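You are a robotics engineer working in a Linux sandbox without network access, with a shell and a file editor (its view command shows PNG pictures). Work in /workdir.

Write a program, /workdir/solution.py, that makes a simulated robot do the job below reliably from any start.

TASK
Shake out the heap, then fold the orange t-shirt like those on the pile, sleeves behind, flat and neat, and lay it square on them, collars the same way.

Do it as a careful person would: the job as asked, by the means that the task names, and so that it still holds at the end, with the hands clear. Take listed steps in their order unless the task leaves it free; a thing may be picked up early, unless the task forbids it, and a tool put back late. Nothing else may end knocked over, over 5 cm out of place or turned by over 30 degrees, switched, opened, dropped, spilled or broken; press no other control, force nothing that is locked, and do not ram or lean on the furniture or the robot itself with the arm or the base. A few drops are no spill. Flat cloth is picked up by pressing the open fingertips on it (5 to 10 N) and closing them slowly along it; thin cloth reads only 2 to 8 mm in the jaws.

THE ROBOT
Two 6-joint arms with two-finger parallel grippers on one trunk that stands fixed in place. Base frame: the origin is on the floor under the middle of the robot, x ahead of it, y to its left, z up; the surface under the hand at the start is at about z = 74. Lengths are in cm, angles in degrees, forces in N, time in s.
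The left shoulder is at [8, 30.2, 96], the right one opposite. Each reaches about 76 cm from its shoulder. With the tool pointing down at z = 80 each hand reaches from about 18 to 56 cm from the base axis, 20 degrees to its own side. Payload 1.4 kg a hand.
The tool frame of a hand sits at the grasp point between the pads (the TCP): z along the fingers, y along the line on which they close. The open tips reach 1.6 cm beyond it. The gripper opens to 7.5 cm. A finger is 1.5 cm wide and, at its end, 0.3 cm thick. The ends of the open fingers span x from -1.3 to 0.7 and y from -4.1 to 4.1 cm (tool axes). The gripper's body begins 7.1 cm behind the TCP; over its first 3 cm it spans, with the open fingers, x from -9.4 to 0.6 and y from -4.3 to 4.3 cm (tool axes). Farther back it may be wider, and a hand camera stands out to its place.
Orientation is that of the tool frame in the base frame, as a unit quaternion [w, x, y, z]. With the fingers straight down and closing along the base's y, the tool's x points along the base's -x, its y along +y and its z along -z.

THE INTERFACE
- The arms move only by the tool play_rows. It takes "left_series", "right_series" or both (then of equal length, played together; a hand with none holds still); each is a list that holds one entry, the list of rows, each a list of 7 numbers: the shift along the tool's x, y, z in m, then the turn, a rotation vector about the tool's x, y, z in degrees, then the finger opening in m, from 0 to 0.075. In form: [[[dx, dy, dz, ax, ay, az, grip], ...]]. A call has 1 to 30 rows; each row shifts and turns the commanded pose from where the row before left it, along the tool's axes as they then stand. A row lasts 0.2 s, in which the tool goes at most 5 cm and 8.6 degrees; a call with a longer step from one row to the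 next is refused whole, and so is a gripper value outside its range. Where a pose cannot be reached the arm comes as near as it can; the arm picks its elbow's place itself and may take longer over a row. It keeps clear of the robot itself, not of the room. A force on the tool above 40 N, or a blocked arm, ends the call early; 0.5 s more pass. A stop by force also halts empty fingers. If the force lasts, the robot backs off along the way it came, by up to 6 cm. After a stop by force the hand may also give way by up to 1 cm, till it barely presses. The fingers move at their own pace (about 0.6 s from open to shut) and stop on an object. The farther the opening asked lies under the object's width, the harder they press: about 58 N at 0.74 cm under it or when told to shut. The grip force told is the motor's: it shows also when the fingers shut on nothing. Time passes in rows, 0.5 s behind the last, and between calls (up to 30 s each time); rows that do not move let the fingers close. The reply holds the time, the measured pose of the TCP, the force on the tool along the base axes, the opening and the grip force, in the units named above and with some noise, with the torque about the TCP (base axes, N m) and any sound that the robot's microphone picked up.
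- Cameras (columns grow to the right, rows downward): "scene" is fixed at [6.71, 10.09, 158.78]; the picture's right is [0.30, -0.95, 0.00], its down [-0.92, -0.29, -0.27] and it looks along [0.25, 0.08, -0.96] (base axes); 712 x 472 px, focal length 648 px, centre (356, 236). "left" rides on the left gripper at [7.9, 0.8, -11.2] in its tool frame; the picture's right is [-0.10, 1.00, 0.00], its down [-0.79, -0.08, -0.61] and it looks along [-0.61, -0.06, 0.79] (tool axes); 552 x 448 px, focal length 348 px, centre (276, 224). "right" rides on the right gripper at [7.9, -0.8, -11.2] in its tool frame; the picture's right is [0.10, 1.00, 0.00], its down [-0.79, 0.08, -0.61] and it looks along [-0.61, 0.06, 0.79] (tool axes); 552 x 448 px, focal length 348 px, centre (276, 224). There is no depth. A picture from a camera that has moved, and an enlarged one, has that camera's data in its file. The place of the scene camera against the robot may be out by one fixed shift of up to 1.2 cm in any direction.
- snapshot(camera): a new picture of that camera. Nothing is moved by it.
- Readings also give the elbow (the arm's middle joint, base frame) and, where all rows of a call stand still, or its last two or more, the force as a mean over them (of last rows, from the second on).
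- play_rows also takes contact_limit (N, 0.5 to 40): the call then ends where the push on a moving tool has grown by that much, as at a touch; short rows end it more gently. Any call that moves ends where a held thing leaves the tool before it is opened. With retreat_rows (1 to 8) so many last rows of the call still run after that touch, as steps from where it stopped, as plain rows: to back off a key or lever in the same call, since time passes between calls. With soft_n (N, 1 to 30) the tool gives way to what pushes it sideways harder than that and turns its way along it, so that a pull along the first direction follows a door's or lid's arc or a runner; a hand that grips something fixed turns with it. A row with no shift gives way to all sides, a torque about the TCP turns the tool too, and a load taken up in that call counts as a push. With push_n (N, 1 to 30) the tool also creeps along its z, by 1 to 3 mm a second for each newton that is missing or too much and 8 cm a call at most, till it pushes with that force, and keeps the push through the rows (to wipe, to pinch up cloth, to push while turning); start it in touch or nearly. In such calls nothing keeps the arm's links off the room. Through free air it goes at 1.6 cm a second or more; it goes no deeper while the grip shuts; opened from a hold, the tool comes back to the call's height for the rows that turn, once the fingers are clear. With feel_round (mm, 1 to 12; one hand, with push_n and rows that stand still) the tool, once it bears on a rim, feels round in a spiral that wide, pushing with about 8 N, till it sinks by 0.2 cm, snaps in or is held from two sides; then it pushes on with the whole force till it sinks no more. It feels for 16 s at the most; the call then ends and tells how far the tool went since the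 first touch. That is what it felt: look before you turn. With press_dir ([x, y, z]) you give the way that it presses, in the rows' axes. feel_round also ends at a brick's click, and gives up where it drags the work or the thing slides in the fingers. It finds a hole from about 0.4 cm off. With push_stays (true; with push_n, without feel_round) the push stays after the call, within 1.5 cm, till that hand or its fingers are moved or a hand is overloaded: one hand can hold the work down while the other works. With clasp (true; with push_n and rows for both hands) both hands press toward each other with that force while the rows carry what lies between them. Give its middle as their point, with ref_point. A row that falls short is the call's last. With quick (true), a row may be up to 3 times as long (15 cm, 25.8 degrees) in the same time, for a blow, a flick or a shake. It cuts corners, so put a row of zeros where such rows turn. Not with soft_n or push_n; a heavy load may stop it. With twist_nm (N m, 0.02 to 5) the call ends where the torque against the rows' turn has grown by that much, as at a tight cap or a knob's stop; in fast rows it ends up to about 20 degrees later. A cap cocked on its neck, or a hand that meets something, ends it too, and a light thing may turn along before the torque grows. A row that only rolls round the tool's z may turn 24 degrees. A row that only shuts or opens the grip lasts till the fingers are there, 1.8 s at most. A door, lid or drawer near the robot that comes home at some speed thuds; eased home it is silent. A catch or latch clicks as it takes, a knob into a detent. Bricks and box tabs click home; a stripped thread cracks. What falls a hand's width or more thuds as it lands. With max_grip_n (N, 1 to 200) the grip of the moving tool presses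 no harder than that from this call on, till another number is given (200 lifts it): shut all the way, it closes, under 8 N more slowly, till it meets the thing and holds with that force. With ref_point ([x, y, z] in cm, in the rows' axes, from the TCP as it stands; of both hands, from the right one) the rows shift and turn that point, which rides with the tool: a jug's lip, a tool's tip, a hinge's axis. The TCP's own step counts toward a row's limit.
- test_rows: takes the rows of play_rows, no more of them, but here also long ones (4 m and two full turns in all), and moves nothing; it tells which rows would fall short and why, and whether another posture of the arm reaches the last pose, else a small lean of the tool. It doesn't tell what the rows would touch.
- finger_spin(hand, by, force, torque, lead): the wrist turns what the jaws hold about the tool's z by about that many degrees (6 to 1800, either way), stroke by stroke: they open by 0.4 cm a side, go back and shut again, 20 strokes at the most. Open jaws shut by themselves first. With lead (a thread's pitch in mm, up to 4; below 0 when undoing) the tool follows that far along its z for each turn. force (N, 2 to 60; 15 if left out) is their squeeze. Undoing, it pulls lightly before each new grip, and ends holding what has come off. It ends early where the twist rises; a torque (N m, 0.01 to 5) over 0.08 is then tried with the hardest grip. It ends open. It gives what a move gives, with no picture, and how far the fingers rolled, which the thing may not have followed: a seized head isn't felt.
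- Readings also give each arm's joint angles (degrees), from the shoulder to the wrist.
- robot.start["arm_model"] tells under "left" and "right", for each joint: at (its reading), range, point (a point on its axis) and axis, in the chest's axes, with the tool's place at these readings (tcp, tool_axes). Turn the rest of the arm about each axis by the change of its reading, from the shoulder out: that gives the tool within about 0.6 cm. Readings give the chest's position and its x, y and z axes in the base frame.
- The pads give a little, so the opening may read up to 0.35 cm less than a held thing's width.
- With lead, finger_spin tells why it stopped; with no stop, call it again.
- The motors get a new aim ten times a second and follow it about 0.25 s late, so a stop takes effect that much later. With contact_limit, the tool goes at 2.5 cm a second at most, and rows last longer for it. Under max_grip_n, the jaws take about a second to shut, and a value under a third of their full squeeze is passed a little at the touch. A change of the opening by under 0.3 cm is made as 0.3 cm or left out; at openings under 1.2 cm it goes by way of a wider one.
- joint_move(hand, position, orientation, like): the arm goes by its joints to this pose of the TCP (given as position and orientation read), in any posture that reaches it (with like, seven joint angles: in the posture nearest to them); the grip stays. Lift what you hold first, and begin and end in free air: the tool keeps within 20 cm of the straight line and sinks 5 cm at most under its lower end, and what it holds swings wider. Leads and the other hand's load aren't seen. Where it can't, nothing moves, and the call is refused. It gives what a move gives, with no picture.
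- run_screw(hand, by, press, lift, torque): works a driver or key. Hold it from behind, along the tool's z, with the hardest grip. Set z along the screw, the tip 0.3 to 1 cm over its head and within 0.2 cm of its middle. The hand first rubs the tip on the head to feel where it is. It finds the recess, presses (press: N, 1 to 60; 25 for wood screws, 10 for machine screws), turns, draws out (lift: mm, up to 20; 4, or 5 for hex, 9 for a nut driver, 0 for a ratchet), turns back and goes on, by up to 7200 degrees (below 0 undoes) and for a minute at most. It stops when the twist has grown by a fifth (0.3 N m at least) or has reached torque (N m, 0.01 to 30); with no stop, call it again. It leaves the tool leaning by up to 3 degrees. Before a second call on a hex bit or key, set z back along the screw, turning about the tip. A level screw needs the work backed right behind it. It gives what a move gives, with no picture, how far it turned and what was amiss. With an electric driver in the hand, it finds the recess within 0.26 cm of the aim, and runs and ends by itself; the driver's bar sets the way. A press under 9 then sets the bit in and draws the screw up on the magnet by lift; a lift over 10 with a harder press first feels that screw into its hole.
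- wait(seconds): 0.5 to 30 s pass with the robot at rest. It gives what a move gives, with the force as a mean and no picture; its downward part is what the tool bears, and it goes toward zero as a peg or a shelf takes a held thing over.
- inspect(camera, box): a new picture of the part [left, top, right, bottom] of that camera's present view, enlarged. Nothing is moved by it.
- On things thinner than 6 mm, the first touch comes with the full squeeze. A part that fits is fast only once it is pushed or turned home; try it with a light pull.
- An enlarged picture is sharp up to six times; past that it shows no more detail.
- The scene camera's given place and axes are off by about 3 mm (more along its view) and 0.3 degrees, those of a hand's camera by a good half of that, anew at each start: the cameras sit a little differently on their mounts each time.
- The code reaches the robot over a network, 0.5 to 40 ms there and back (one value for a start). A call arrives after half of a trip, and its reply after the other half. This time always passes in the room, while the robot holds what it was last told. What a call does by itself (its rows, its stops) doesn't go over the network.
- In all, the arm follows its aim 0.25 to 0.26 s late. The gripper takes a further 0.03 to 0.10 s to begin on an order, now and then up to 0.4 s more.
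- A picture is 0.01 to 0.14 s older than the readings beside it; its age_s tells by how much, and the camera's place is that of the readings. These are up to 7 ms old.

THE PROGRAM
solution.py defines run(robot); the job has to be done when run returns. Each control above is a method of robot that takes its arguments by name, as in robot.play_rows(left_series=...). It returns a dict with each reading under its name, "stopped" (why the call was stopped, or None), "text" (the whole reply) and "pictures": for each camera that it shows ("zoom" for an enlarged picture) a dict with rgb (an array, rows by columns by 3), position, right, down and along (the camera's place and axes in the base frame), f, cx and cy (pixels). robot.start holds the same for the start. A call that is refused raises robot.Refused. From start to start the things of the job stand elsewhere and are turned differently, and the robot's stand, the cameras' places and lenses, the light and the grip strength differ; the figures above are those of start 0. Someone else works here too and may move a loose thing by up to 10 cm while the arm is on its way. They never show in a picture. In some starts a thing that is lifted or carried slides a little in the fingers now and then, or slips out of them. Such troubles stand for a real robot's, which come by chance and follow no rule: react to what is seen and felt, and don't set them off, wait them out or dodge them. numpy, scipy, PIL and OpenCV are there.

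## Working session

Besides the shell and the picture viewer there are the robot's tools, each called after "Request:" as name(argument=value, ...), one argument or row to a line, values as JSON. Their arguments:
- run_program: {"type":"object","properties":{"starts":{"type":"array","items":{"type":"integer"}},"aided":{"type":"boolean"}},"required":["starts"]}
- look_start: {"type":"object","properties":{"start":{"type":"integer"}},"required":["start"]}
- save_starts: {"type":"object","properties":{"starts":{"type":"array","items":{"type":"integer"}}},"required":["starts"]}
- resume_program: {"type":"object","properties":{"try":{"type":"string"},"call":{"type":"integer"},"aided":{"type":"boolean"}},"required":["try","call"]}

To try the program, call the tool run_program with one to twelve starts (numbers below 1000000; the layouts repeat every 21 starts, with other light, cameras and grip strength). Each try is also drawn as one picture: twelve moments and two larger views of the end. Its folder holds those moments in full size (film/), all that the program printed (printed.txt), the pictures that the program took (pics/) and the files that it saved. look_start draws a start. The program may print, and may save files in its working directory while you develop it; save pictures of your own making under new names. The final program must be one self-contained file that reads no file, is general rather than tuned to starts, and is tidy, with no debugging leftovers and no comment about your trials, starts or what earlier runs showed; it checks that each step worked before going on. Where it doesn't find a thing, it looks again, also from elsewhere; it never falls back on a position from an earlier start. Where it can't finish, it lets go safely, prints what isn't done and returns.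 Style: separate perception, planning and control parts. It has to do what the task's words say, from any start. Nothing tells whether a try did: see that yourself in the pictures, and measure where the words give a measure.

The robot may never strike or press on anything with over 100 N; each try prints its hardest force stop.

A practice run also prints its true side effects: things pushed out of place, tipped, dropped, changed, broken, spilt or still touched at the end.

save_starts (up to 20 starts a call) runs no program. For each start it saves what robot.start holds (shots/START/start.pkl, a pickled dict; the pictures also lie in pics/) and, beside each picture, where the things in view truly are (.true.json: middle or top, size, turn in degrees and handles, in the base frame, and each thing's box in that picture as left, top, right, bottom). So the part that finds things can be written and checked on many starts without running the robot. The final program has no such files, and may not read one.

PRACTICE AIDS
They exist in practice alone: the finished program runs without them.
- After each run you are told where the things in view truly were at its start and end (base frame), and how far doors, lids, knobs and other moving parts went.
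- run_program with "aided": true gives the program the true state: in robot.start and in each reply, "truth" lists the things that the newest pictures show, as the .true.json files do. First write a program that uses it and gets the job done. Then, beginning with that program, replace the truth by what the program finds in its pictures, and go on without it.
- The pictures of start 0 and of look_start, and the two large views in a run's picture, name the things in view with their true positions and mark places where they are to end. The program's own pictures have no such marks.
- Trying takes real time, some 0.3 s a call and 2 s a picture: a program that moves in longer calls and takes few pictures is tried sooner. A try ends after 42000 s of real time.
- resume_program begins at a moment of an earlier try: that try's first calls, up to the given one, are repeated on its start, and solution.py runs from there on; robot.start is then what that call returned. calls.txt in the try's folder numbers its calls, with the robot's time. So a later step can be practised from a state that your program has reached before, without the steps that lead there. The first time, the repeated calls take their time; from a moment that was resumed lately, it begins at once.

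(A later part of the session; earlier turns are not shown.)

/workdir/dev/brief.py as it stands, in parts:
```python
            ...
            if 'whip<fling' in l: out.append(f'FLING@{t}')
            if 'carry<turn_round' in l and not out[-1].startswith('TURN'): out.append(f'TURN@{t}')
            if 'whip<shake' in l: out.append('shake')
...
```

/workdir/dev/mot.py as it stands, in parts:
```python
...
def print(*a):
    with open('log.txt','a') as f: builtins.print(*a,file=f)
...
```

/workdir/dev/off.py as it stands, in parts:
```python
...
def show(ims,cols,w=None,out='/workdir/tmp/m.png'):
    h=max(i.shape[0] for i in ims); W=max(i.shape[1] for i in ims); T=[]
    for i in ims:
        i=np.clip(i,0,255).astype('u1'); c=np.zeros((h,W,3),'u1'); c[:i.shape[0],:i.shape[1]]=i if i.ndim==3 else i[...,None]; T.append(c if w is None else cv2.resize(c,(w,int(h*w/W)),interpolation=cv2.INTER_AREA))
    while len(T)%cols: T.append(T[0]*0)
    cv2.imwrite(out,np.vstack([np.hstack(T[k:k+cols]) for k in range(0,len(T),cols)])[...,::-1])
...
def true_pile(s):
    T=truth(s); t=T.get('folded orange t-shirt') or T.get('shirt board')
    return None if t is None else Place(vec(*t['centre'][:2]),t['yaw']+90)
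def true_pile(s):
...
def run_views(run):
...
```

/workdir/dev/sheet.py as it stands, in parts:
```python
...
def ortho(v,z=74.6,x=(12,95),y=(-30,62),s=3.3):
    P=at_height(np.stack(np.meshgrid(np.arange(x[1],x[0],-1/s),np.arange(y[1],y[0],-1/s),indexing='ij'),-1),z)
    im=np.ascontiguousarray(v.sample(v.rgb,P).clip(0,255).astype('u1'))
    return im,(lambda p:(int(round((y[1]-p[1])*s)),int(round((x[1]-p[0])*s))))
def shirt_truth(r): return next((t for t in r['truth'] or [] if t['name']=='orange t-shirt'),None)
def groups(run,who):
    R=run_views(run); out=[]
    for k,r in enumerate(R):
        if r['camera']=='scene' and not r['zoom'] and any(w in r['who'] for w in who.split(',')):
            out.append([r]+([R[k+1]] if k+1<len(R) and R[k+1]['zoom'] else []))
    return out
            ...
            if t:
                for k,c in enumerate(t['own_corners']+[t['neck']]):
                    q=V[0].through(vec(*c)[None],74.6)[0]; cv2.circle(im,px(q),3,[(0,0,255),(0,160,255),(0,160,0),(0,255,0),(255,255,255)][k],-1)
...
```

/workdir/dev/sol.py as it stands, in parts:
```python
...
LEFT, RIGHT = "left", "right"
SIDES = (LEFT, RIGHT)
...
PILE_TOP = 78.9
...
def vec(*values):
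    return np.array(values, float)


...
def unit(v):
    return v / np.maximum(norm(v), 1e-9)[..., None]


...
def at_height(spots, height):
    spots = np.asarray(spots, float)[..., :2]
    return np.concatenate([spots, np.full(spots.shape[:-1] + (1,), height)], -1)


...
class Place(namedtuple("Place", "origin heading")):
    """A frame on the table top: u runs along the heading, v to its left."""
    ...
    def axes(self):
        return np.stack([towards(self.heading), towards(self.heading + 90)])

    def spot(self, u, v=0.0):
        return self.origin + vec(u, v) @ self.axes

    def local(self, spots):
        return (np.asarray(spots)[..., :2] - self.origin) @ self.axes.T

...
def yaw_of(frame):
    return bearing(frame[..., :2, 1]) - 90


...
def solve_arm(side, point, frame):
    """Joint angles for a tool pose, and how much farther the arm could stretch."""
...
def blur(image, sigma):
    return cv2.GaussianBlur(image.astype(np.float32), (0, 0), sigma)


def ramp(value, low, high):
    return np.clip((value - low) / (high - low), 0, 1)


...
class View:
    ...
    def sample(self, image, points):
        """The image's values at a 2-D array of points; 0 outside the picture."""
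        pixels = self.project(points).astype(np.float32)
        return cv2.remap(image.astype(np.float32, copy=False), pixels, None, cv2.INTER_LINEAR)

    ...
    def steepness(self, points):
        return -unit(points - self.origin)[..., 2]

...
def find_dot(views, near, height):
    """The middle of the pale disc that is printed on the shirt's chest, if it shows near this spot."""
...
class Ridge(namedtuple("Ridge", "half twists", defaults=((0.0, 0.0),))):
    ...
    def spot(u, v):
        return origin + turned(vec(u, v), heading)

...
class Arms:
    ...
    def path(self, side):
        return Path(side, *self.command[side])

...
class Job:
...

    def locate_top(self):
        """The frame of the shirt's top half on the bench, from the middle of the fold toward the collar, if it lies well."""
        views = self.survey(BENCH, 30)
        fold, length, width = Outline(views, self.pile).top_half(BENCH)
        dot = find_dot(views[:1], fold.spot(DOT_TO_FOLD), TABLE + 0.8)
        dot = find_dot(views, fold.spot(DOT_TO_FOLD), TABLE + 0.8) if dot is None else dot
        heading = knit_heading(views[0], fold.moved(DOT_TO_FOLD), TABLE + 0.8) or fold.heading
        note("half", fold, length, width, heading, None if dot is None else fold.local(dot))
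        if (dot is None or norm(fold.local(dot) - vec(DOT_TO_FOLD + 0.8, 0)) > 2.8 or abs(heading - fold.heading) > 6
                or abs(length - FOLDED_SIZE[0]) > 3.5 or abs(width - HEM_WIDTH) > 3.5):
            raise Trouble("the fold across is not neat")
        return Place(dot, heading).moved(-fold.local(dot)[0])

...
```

```bash
cd /workdir && python3 - <<'E'
import sys; sys.path.insert(0,'/workdir/dev')
from off import *
import sol
for run in sorted(glob.glob('/workdir/runs/041_*')+glob.glob('/workdir/runs/038_*')):
    run=run.split('/')[-1]; s=int(run.split('start')[1]); P=true_pile(s); out=f'{s}: '
    for r in run_views(run)[:5]:
        if 'locate_pile' not in r['who'] or r['zoom']: continue
        v=r['load'](); d=find_dot([v],P.spot(-3),PILE_TOP)
        if d is None: out+=f" {r['camera']} -"; continue
        e=d-P.spot(-3.1); out+=f" {r['camera']} {P.local(d)}"
        if r['camera']!='scene':
            a,b=unit(at_height(P.spot(-3.1),PILE_TOP)-v.origin),unit(at_height(d,PILE_TOP)-v.origin); w=np.degrees(np.cross(a,b))
            q,_=solve_arm(RIGHT,*r['hand'][:2])
            out+=f" rot(base){w} tool{w@r['hand'][1]} cam{v.origin.round()} q{q.round()} lean{np.degrees(np.arccos(-r['hand'][1][2,2])):.0f}"
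    print(out)
E
```

```text
42:  scene [-2.3  0. ] right [-3.5  0. ] rot(base)[0.2 0.4 0.2] tool[-0.4 -0.1 -0.2] cam[ 32. -54. 119.] q[-22.   7.  77.  78.  92. -91.] lean17
43:  scene [-3.3  1.6] right [-3.6  0.2] rot(base)[0.2 0.6 0.3] tool[-0.6 -0.  -0.4] cam[ 32. -55. 119.] q[-23.   7.  77.  78.  92. -90.] lean17
45:  scene [-1.9  1.5] right [-4.5  3. ] rot(base)[2.3 2.1 1.8] tool[-2.8 -1.9 -1.4] cam[ 36. -56. 120.] q[-22.  17.  63.  81.  91. -91.] lean20
47:  scene [-2.4  0.9] right [-5.  -0.8] rot(base)[-1.3  1.8  0.6] tool[-1.1  1.6 -1.2] cam[ 33. -54. 119.] q[-21.   7.  77.  78.  92. -90.] lean18Traceback (most recent call last):
  File "<stdin>", line 8, in <module>
AttributeError: 'NoneType' object has no attribute 'spot'
```

```bash
cd /workdir && python3 - <<'E'
import sys; sys.path.insert(0,'/workdir/dev')
from off import *
import sol
T={}
runs=[r.split('/')[-1] for r in sorted(glob.glob('/workdir/runs/041_*')+glob.glob('/workdir/runs/038_*'))]
for run in runs:
    for r in run_views(run):
        for x in r['truth'] or []:
            if x['name'].startswith('folded') and x['centre'][2]>77: T.setdefault(run,Place(vec(*x['centre'][:2]),x['yaw']+90))
for run in runs:
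    s=int(run.split('start')[1]); P=T.get(run); out=f'{s}: '
    if P is None: continue
    for r in run_views(run)[:5]:
        if 'locate_pile' not in r['who'] or r['zoom']: continue
        v=r['load'](); d=find_dot([v],P.spot(-3),PILE_TOP)
        if d is None: out+=f" {r['camera']} -"; continue
        out+=f" {r['camera']} {d-P.spot(-2.7)}"
        if r['camera']!='scene':
            q,_=solve_arm(RIGHT,*r['hand'][:2]); m=np.array(r['load']().origin)
            out+=f" cam{v.origin.round()} q{q.round()} lean{np.degrees(np.arccos(-r['hand'][1][2,2])):.0f}"
    F=[r for r in run_views(run) if r['state']['job']['pile'] is not None][0]; E=Place(*F['state']['job']['pile'][1:])
    print(out,'| fit err',E.origin-P.origin,round(E.heading-P.heading,1))
E
```

```text
42:  scene [ 0.4 -0.1] right [-0.7  0.3] cam[ 32. -54. 119.] q[-22.   7.  77.  78.  92. -91.] lean17 | fit err [0.3 0.1] -1.8
43:  scene [-0.7  1.4] right [-0.7 -0.2] cam[ 32. -55. 119.] q[-23.   7.  77.  78.  92. -90.] lean17 | fit err [-0.8  1.1] -1.8
45:  scene [0.3 1.7] right [-2.6  2.3] cam[ 36. -56. 120.] q[-22.  17.  63.  81.  91. -91.] lean20 | fit err [0.2 1.3] -2.1
47:  scene [0.1 0.9] right [-2.  -1.3] cam[ 33. -54. 119.] q[-21.   7.  77.  78.  92. -90.] lean18 | fit err [0.1 0.3] -1.1
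48:  scene [-0.5  0.7] right - | fit err [-0.5  0.4] -1.1
49:  scene [-1.   0.5] right [-1.2 -0. ] cam[ 33. -53. 119.] q[-20.   7.  77.  78.  92. -89.] lean18 | fit err [-0.9  0.3] -2.0
51:  scene - right [0.7 0.1] cam[ 39. -20. 119.] q[-5.  7. 77. 78. 88. 88.] lean18 | fit err [-0.7  0.7] -1.0
53:  scene - right [ 0.2 -0.5] cam[ 38. -58. 115.] q[-24.  23.  65.  81.  91. -91.] lean11 | fit err [0.3 0.1] -0.4
55:  scene [-1.1 -0.4] right [ 1.  -0.9] cam[ 30. -14. 119.] q[ 8. -5. 89. 78. 87. 87.] lean18 | fit err [-1.3 -0.7] -1.9
58:  scene [-0.5 -0.4] right [-0.7 -0.7] cam[ 44. -49. 114.] q[-10.  24.  65.  81.  90. -91.] lean11 | fit err [-0.4 -0.8] -1.5
60:  scene [-0.5  0.3] right [-0.5 -0.3] cam[ 33. -53. 119.] q[-20.   7.  77.  78.  92. -89.] lean17 | fit err [-1.8 -0.3] -0.9
61:  scene [0.1 1.1] right - | fit err [0.  0.7] -1.0
63:  scene - right [-1. -0.] cam[ 33. -53. 119.] q[-19.   7.  77.  78.  92. -89.] lean18 right [-1.4  1.2] cam[ 37. -16. 119.] q[ 3.  7. 76. 79. 88. 88.] lean19 | fit err [-1.   0.6] -2.9
64:  scene [-0.1  1. ] right [0.  0.3] cam[ 44. -48. 115.] q[ -9.  23.  66.  81.  91. -92.] lean10 | fit err [0.1 0.2] -2.4
65:  scene [-0.8  0.3] right - | fit err [-0.3 -0.3] -1.7
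66:  scene - right [-2.5  3.6] cam[ 38. -21. 119.] q[-6.  7. 76. 78. 87. 87.] lean19 right [-2.6  1.6] cam[ 39. -53. 121.] q[-17.  18.  61.  81.  92. -92.] lean20 | fit err [-2.5  2.4] -4.0
67:  scene - right [-0.3 -1.8] cam[ 33. -53. 119.] q[-20.   7.  77.  78.  92. -90.] lean18 right [ 1.  -0.2] cam[ 40. -12. 120.] q[ 9. 18. 61. 81. 88. 91.] lean19 | fit err [ 0.9 -0.6] -1.9
68:  scene - right [-2.2 -1.1] cam[ 33. -53. 119.] q[-20.   7.  78.  78.  92. -89.] lean17 right [-0.8 -1.2] cam[ 33.  -9. 119.] q[16.  7. 76. 79. 88. 88.] lean18 | fit err [-1.6 -1.1] 2.4
69:  scene - right [-0.3 -0.3] cam[ 39. -21. 119.] q[-6.  7. 77. 78. 87. 89.] lean18 right [0.1 0.3] cam[ 44. -11. 118.] q[ 9. 19. 65. 67. 87. 94.] lean28 | fit err [ 0.3 -0.4] -3.1
70:  scene [-0. -0.] right [-1.  -0.3] cam[ 31. -56. 119.] q[-25.   7.  77.  78.  92. -89.] lean17 | fit err [-1.3  0. ] -1.3
71:  scene - right [-2.  -0.7] cam[ 34. -53. 119.] q[-20.   8.  77.  78.  92. -90.] lean17 right [-0.7  0.6] cam[ 34. -17. 114.] q[ 2.  2. 92. 77. 89. 87.] lean9 | fit err [-1.7  0.3] 3.2
72:  scene [0.5 0.6] right [ 0.6 -1. ] cam[ 44. -50. 120.] q[-11.  19.  65.  67.  92. -92.] lean29 | fit err [ 0.7 -0.1] -0.9
73:  scene [-0.4  0.3] right - | fit err [-0.7  0. ] -1.4
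74:  scene [-1.   0.5] right [ 0.8 -0.3] cam[ 44. -49. 115.] q[ -9.  23.  65.  81.  91. -92.] lean11 | fit err [-0.8  0.3] -1.6
```

```bash
cd /workdir && cat > tmp/reg.py <<'E'
import sys; sys.path.insert(0,'/workdir/dev')
from off import *
import copy
def moved(v,w,t,about):
    R=Rotation.from_rotvec(w,degrees=True).as_matrix(); u=copy.copy(v); u.axes=v.axes@R.T; u.origin=about+R@(v.origin-about)+t; return u
def reg(v,ref,centre,rad,mode,z=74.4):
    off=np.stack(np.mgrid[-rad:rad+.1:.4,-rad:rad+.1:.4],-1); P=at_height(centre+off,z); about=v.hand[0]
    fr=ref.sample(ref.cloth-ref.wood,P); wr=ref.sample(ref.cloth+ref.wood,P); f=v.cloth-v.wood; g=v.cloth+v.wood
    mk=(lambda p: moved(v,vec(0,0,p[2]),vec(p[0],p[1],0),about)) if mode=='t' else (lambda p: moved(v,p,vec(0,0,0),about))
    p=np.zeros(3)
    for sg in (1.6,.6):
        def res(p):
            u=mk(p); w=u.sample(g,P)*wr*ramp(u.steepness(P),.35,.5)
            return np.append(blur(u.sample(f,P)*wr*ramp(u.steepness(P),.35,.5)-fr*u.sample(g,P)*ramp(u.steepness(P),.35,.5),sg/.4)[::2,::2].ravel(),.05*p*(1,1,.5))
        s=least_squares(res,p,diff_step=None,jac=lambda p:np.stack([(res(p+e)-res(p-e))/.2 for e in .1*np.eye(3)],1),loss='soft_l1',f_scale=.3,max_nfev=12); p=s.x
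    return p,np.sqrt(np.diag(np.linalg.inv(s.jac.T@s.jac))),s.cost
if __name__=='__main__':
  for run in sorted(glob.glob('/workdir/runs/038_*')):
    run=run.split('/')[-1]; R=run_views(run); out={LEFT:[],RIGHT:[]}; ref=None
    for k,r in enumerate(R):
        if r['camera']=='scene' and not r['zoom']: ref=r
        elif r['camera'] in SIDES and not r['zoom'] and 'note' in r['who'] and 'pick_up' not in ref['who'] and k>5:
            v=r['load'](); p,sd,c=reg(v,ref['load'](),v.hand[0][:2],9,'t')
            if sd[:2].max()<.35: out[r['camera']].append(f"({p[0]:.1f},{p[1]:.1f},{p[2]:.0f}|y{yaw_of(v.hand[1]):.0f})")
    print(run[-2:],'L',*out[LEFT][:6],'\n   R',*out[RIGHT][:6])
E
python3 tmp/reg.py
```

```text
42 L (0.3,0.8,0|y23) 
   R (-0.2,0.2,-0|y-4) (-0.3,0.3,1|y-10)
43 L (-0.5,2.0,-2|y4) 
   R (-1.5,1.7,-4|y-12)
45 L (-0.4,2.0,2|y-84) 
   R (-0.1,2.0,5|y-5)
47 L 
   R (-0.3,0.9,-5|y-3) (0.1,1.2,-2|y1)
48 L 
   R (-1.5,-2.9,2|y-18) (-0.7,-0.8,-1|y-2)
49 L (-1.3,0.2,-1|y9) 
   R (-1.5,0.9,-0|y3)
51 L (-1.8,0.2,-2|y5) (-2.2,0.0,-1|y66) (-1.9,0.3,-3|y74) 
   R (-1.9,-0.4,-0|y-3)
53 L (-0.2,-0.4,-0|y1) 
   R (-0.9,-0.0,-6|y-21) (-0.4,-0.5,-1|y-251) (-0.2,-0.8,-0|y2)
55 L (-1.2,-0.6,-5|y9) (-1.6,-0.4,-2|y65) 
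   R (-1.6,-2.1,2|y2) (-1.3,-2.0,1|y6)
58 L (-2.0,-2.1,5|y-27) (-1.0,-1.2,0|y6) 
   R (-0.5,-0.3,2|y-0) (-0.3,-1.7,2|y17) (-0.6,-1.0,-2|y8) (-0.5,-1.2,-2|y18)
60 L (-0.0,0.2,-4|y-86) (0.1,0.0,-1|y-98) 
   R (-0.6,0.5,5|y-202) (-0.6,0.3,1|y2)
61 L (0.1,0.8,3|y61) 
   R (-0.5,0.3,1|y-18)
```

```bash
cd /workdir && grep -h '^    !' runs/04*/log.txt runs/038*/log.txt runs/037*/log.txt runs/036*/log.txt | sed 's/[0-9.]\+/N/g' | sort | uniq -c | sort -rn | head -20 | cut -c1-330; echo; sed -n '/^#16 /,/^#30 /p' runs/041_start69/log.txt | grep -v ' see ' | cut -c1-200; echo; sed -n '/^#53 /,/^#80 /p' runs/041_start64/log.txt | grep -v ' see ' | cut -c1-200
```

```text
      6     ! right hand out of reach, approached as far as the arm can: row N (row N: the arm would meet the robot's body; short by N cm and N degrees)
      3     ! the right forearm leant on something, up to N N
      3     ! left hand out of reach, approached as far as the arm can: row N (row N: the arm would meet the robot's body; short by N cm and N degrees)
      3     ! left hand out of reach, approached as far as the arm can: row N (row N: the arm is stretched; short by N cm and N degrees)
      2     ! right hand out of reach, approached as far as the arm can: row N (row N: the arm is stretched; short by N cm and N degrees)
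      1     ! stopped in row N (right hand): the held thing left the tool; the commanded pose is now the measured one
      1     ! right hand out of reach, approached as far as the arm can: row N (row N: the arm can't take that pose from this posture; short by N cm and N degrees)

#16 [press_and_close<pinch<take_tip] 39s t=25.8 | l [25.  12.3 75.9] e[ 0.9 -1.5  1.2] 4d F[ 0 -1  7] g4.54
    ! left hand out of reach, approached as far as the arm can: row 5 (row 5: the arm would meet the robot's body; short by 0.7 cm and 1.0 degrees)
   TROUBLE hem a move ended early: out of reach
#17 [carry<leave_to<find_hem] 53s t=27.9 | l [ 36.2  17.5 111.4] e[ 0.2 -0.5 -0.6] 3d F[-3  2 -4] g0.0 | r [ 37.9 -11.7 103.3] e[-0.1  0.3 -0.7] 1d F[-3 -2 -4] g0.55
#18 [let_go<leave_to<find_hem] 28s t=29.2 | r [ 38.2 -11.5 109.3] e[ 0.2  0.5 -0.7] 2d F[ 0 -1 -3] g3.05
#19 [travel<park<leave_to] 13s t=31.1 | r [ 18.  -53.4  99.7] e[-0.2 -0.5 -0.3] 2d F[ 2 -5  2] g4.54
#20 [travel<park<pick_up] 1s t=32.9 | l [ 17.2  53.  100.8] e[-1.   0.1  0.8] 4d F[0 1 1] g4.51 | r [ 18.2 -53.1  99.8] e[-0.  -0.2 -0.2] 1d F[ 2 -4  2] g4.54
#22 [travel<hover<pinch] 19s t=36.2 | r [45.4 -6.7 78.3] e[-0.4  0.4  0.8] 1d F[1 2 2] g4.54
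   hover r [45.8 -7.1] c-171
#23 [press_and_close<pinch<take_tip] 56s t=38.6 | r [44.4 -6.8 76.3] e[0.9 1.2 3.4] 3d F[-1  1 13] g0.43
#24 [carry<shake<take_tail] 79s t=41.7 | r [ 36.5  14.3 143.9] e[ 0.5  0.3 -2.1] 5d F[-2 -4 -6] g0.41
#25 [whip<shake<take_tail] 35s t=43.3 | r [ 36.5  14.2 144.4] e[ 0.5  0.2 -1.6] 4d F[-4 -4 -7] g0.41
#26 [carry<take_tail<find_hem] 87s t=46.8 | r [ 42.3 -30.5  88.3] e[ 0.   0.7 -0.7] 2d F[-6  0 -3] g0.38
   tail [36.8  4.2]
#28 [travel<hover<pinch] 75s t=49.8 | l [36.9  3.  76.9] e[-0.5  0.8 -0.7] 2d F[ 0 -1  1] g4.51
   hover l [37.4  2.2] c-72
#29 [press_and_close<pinch<take_tip] 71s t=52.1 | l [37.4  1.6 76. ] e[ 1.5 -2.3  2.7] 6d F[ 0 -2 15] g0.19
#30 [carry<leave_to<find_hem] 53s t=54.0 | l [ 36.9  17.7 110.8] e[ 0.9 -0.3 -1.2] 4d F[ 0  0 -1] g0.19 | r [ 38.5 -11.5 103.9] e[ 0.5  0.5 -0.1] 2d F[-2 -1 -2] g0.38

#53 [carry<tauten<hang] 24s t=93.6 | l [ 29.   33.6 135.9] e[-0.5 -0.4 -0.8] 2d F[ 1 -2  0] g0.34 | r [ 30.4  -2.4 136. ] e[ 0.7  0.5 -0.6] 2d F[ 0  3 -1] g0.36
#54 [carry<tauten<hang] 21s t=94.5 | l [ 29.1  34.7 135.9] e[-0.3 -1.  -0.8] 3d F[ 2 -6 -4] g0.34 | r [ 29.9  -3.1 136. ] e[ 0.2  1.5 -0.6] 2d F[0 5 5] g0.36
   taut 39.55 37.04
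#55 [carry<lay_away<take_lowest] 34s t=96.1 | l [ 26.3  33.9 143.3] e[-0.1 -0.  -1. ] 2d F[ 3 -3  2] g0.34 | r [ 27.9  -1.8 142.3] e[ 1.4 -0.  -1.8] 7d F[5 0 2] g0.34
    ! right hand out of reach, approached as far as the arm can: row 5 (row 5: the arm would meet the robot's body; short by 1.5 cm and 6.0 degrees)
    ! the right forearm leant on something, up to 9 N
   TROUBLE hem a move ended early: out of reach
#56 [carry<leave_to<find_hem] 49s t=98.2 | l [ 37.1  18.4 112.9] e[1.1 0.4 0.9] 2d F[ 1  0 -1] g0.34 | r [ 38.1 -12.1 104.7] e[ 0.1 -0.1  0.7] 4d F[2 1 1] g0.34
    ! the right forearm leant on something, up to 10 N
#57 [let_go<leave_to<find_hem] 34s t=99.6 | r [ 37.5 -11.7 110. ] e[-0.5  0.3  0. ] 2d F[ 0 -1  0] g2.95
#58 [travel<park<leave_to] 47s t=101.5 | r [ 16.3 -53.2  99.4] e[-1.9 -0.2 -0.6] 3d F[ 2 -5  2] g4.46
#59 [carry<shake<take_tail] 39s t=103.3 | l [ 35.8   6.1 144. ] e[-0.2  0.1 -2. ] 6d F[1 0 3] g0.33
#60 [whip<shake<take_tail] 34s t=104.8 | l [ 36.    5.8 144.3] e[ 0.  -0.2 -1.7] 5d F[ 0  2 -5] g0.33
#61 [carry<take_tail<find_hem] 73s t=108.0 | l [ 44.2  47.3 104.4] e[1.9 0.2 0.4] 2d F[-4 -4 -6] g0.33
   tail [26.8 -5.2]
#63 [travel<hover<pinch] 65s t=110.9 | r [26.7 -3.  78.6] e[-1.   0.3  1. ] 1d F[0 0 1] g4.46
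   hover r [27.7 -3.3] c64
#64 [press_and_close<pinch<take_tip] 61s t=113.3 | r [26.5 -3.1 75.8] e[0.1 2.1 1.8] 5d F[1 0 9] g0.36
#65 [carry<hang<find_hem] 82s t=116.8 | l [ 30.1  45.1 137. ] e[0.6 0.3 0.3] 0d F[2 1 4] g0.33 | r [ 28.5 -13.6 136.2] e[-1.  -0.2 -0.5] 2d F[0 1 4] g0.34
#66 [carry<tauten<hang] 17s t=117.5 | l [ 30.   46.  137.2] e[ 0.6 -0.4  0.5] 3d F[-1  2  4] g0.33 | r [ 28.5 -14.8 136.9] e[-1.   0.2  0.2] 2d F[ 2 -2 -5] g0.34
#67 [carry<tauten<hang] 16s t=118.3 | l [ 29.9  47.8 137. ] e[ 0.4 -0.4  0.3] 1d F[ 1 -2 -6] g0.33 | r [ 28.5 -16.8 137. ] e[-1.   0.   0.3] 1d F[0 2 3] g0.34
#68 [carry<tauten<hang] 18s t=119.1 | l [ 30.   49.5 136.9] e[ 0.5 -0.5  0.3] 2d F[ 1 -2 -5] g0.33 | r [ 28.4 -18.6 136.8] e[-1.  -0.   0.1] 2d F[-1  3  4] g0.34
#69 [carry<tauten<hang] 22s t=120.2 | l [ 30.1  51.5 137.2] e[ 0.7 -0.5  0.7] 2d F[ 1 -1  5] g0.33 | r [ 28.7 -19.1 136.6] e[-0.7  1.1 -0.1] 3d F[ 2  0 -2] g0.34
#70 [carry<tauten<hang] 16s t=120.9 | l [ 30.1  52.3 137.7] e[ 0.7 -1.4  1.2] 3d F[ 1 -5 -6] g0.33 | r [ 28.7 -20.8 136.3] e[-0.7  1.2 -0.3] 2d F[-1  5  3] g0.36
   taut 76.0 73.39
#71 [carry<lay_away<take_lowest] 39s t=122.9 | l [ 27.6  50.9 132.3] e[ 0.9 -0.4  1.1] 3d F[-1  0  4] g0.33 | r [ 25.7 -19.9 131.5] e[-0.9  0.5  0.3] 1d F[-2  3 -3] g0.34
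#72 [carry<lay_away<take_lowest] 73s t=126.5 | l [69.  51.6 84.5] e[ 1.2 -0.1  1. ] 2d F[-4 -3 -2] g0.32 | r [ 65.8 -19.5  83.2] e[-2.2  0.4 -0.4] 3d F[-10  -1  -1] g0.34
   landed 4.75
   front 27.0
#74 [let_go<take_lowest<find_hem] 32s t=127.9 | l [69.5 52.  84.7] e[ 1.6  0.3 -6.1] 2d F[ 0  0 -3] g3.01
    ! left hand out of reach, approached as far as the arm can: row 3 (row 3: the arm is stretched; short by 2.8 cm and 1.0 degrees)
   TROUBLE hem a move ended early: out of reach
#75 [let_go<leave_to<find_hem] 25s t=129.2 | l [69.1 51.9 92.1] e[-0.3 -0.2  0. ] 0d F[-1  0 -1] g3.01
#76 [travel<park<leave_to] 36s t=131.4 | l [ 18.4  53.5 100.6] e[0.2 0.6 0.6] 3d F[1 2 2] g4.51
#77 [carry<shake<take_tail] 60s t=134.1 | r [ 35.7  13.5 145.9] e[-0.3 -0.5 -0.1] 2d F[-4 -3 -5] g0.34
#78 [whip<shake<take_tail] 31s t=135.7 | r [ 35.8  13.9 145.6] e[-0.2 -0.1 -0.4] 3d F[-2 -3 -4] g0.34
#79 [carry<take_tail<find_hem] 71s t=138.8 | r [ 41.3 -30.9 103.8] e[-1.   0.2 -0.2] 3d F[-4 -1 -5] g0.34
```

```bash
cd /workdir && rm -f tmp/m.png && python3 - <<'E'
import sys; sys.path.insert(0,'/workdir/dev')
from sheet import *
ims=[]
for run,who in (('67','survey,turn_round'),('68','turn_round'),('70','survey'),('73','survey'),('74','survey,turn_round')):
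    for g in groups('041_start'+run,who):
        if 'locate_top' in g[0]['who'] and run=='74' and g[0]['call']>120: continue
        im,px=ortho(g[0]['load'](),s=3.6); t=shirt_truth(g[0])
        for k,c in enumerate(t['own_corners']+[t['neck']]): cv2.circle(im,px(c),3,[(0,0,255),(0,160,255),(0,160,0),(0,255,0),(255,255,255)][k],-1)
        cv2.putText(im,run+' #%d'%g[0]['call'],(4,14),0,.5,(255,255,255),1); ims.append(im)
show(ims,5)
E
sed -n '/spread/,$p' runs/041_start73/log.txt | grep -v ' see ' | cut -c1-200
```

```text
#63 [carry<fling<spread] 49s t=100.5 | l [ 56.2  37.3 143.2] e[ 0.2 -0.6 -1.5] 3d F[-4 -2 -7] g0.37 | r [ 56.4  -5.2 143.2] e[ 0.2  0.9 -1.3] 3d F[-6 -2 -6] g0.34
#64 [whip<fling<spread] 76s t=103.7 | l [39.9 37.4 95.8] e[-0.1 -0.5 -0.2] 1d F[ 1 -1  0] g0.37 | r [40.4 -5.1 96.4] e[0.5 0.8 0.4] 4d F[1 1 0] g0.31
#65 [carry<fling<spread] 46s t=105.7 | l [25.5 36.6 77.8] e[-0.5 -1.   0.5] 2d F[ 0 -2  3] g0.37 | r [26.4 -5.7 77.9] e[ 0.4 -0.1  0.6] 1d F[-1  0  1] g0.31
#66 [let_go<fling<spread] 25s t=107.0 | l [26.7 37.5 84.1] e[ 0.7 -0.1 -0.5] 2d F[ 0 -1 -2] g2.94 | r [26.6 -5.4 84.2] e[ 0.6  0.1 -0.4] 2d F[ 1  0 -1] g3.01
#67 [travel<park<survey] 2s t=109.2 | l [18.4 53.1 99.9] e[ 0.2  0.1 -0.1] 2d F[-3 -3 -2] g4.46 | r [ 17.8 -53.1  99.1] e[-0.4 -0.1 -0.9] 2d F[-1  0 -1] g4.53
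#69 [travel<look_at<survey] 3s t=111.8 | l [ 50.5  42.5 102.6] e[-0.6 -0.6 -0.4] 3d F[-5 -1 -2] g0.0
#71 [travel<look_at<survey] 3s t=115.0 | r [ 45.8  -6.3 108.8] e[-0.8  0.1 -0.1] 2d F[-6 -4 -4] g0.0
   body (24.5,15.2,-0.3) 45.81 45.81 [-0.  -0.1 -0.1  0.4  0.4  0.6  0.3  0.3  0.3  0.3  0.8  0.3 -0.3] [-23.1 -23.1 -23.  -23.  -23.3 -23.  -23.  -23.  -22.9 -22.7] [23.5 23.5 23.  22.8 23.  23.1 23.
   dot 1.11 [72.3 15.  74.4]
   dot 0.0 [54.3 -1.  74.4]
   dot 1.04 [72.3 15.  74.4]
   spread (24.8,15.3,-0.3) 45.81 [47.4  0.1]
   dot 1.11 [72.3 15.  74.4]
#73 [travel<hover<pinch] 4s t=118.9 | l [57.  35.8 78.6] e[-0.  0.  1.] 1d F[0 0 0] g4.46 | r [56.6 -6.9 78.4] e[-0.2 -0.3  1.1] 1d F[-1 -1  1] g4.5
   hover l [57.  35.8] c-0 r [56.8 -5.6] c-0
#76 [press_and_close<pinch<fold_across] 57s t=121.9 | l [56.7 35.7 75.7] e[ 2.4 -0.1  3.5] 6d F[2 1 9] g0.28 | r [56.1 -6.9 75.6] e[2.5 1.5 4.6] 7d F[ 3  1 10] g0.34
   ridge Ridge(half=np.float64(20.892127854218607), twists=(np.float64(91.75742809470631), np.float64(90.33169306183748)))
#77 [carry<fold_across<_fold_across] 66s t=124.5 | l [ 58.5  35.  102.5] e[ 0.1 -0.3 -1.4] 2d F[ 0  0 -2] g0.28 | r [ 58.   -5.3 101.7] e[ 0.1  0.4 -2. ] 2d F[ 1  1 -2] g0.31
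#78 [carry<fold_across<_fold_across] 46s t=126.6 | l [ 68.1  33.  114.5] e[-0.5 -0.4 -0.4] 2d F[-3 -2  0] g0.28 | r [ 44.8   0.  114.8] e[ 0.6 -0.  -0.7] 2d F[5 4 5] g0.31
#79 [carry<fold_across<_fold_across] 33s t=128.4 | l [ 74.4  29.4 109.6] e[-0.8 -1.  -1.2] 4d F[-10  -2  -3] g0.28 | r [ 48.4  -5.2 111.8] e[-0.1  0.3  0.2] 1d F[-4 -2 -4] g0.31
#80 [carry<fold_across<_fold_across] 79s t=132.0 | l [48.5 50.8 76.5] e[-0.9 -0.8 -0.6] 4d F[4 4 0] g0.28 | r [22.9 15.6 78.2] e[ 0.5 -0.3  0.9] 3d F[1 1 2] g0.31
#81 [let_go<fold_across<_fold_across] 26s t=133.3 | l [49.8 51.7 83.4] e[ 0.4  0.1 -1. ] 1d F[ 2  0 -1] g2.98 | r [22.5 16.1 83.3] e[ 0.1  0.2 -1.3] 1d F[ 1  1 -1] g3.01
#82 [travel<park<survey] 12s t=136.3 | l [ 18.8  53.3 100.1] e[0.6 0.3 0.1] 1d F[2 3 2] g4.5 | r [ 18.  -53.4 100.5] e[-0.2 -0.5  0.5] 2d F[ 2 -4  2] g4.5
#85 [travel<look_at<survey] 3s t=138.2 | l [ 52.   29.8 108.7] e[-1.  -0.5 -0.3] 4d F[-6 -2 -4] g0.0
   top (33.2,32.3,-40.0) 0.2 40.79 [29.9 31.1 32.  32.7 33.7 34.5 35.5 35.8 34.6 34.2 34.3 34.4 34.6 35.2 35.5 34.  33.1 32.4 31.4]
   dot 1.12 [46.9 24.5 74.8]
   knit -40.49 9.78
   half (33.2,32.3,-40.0) 35.81 40.79 -40.49 [15.7  2.8]
TROUBLE the fold across is not neat
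```

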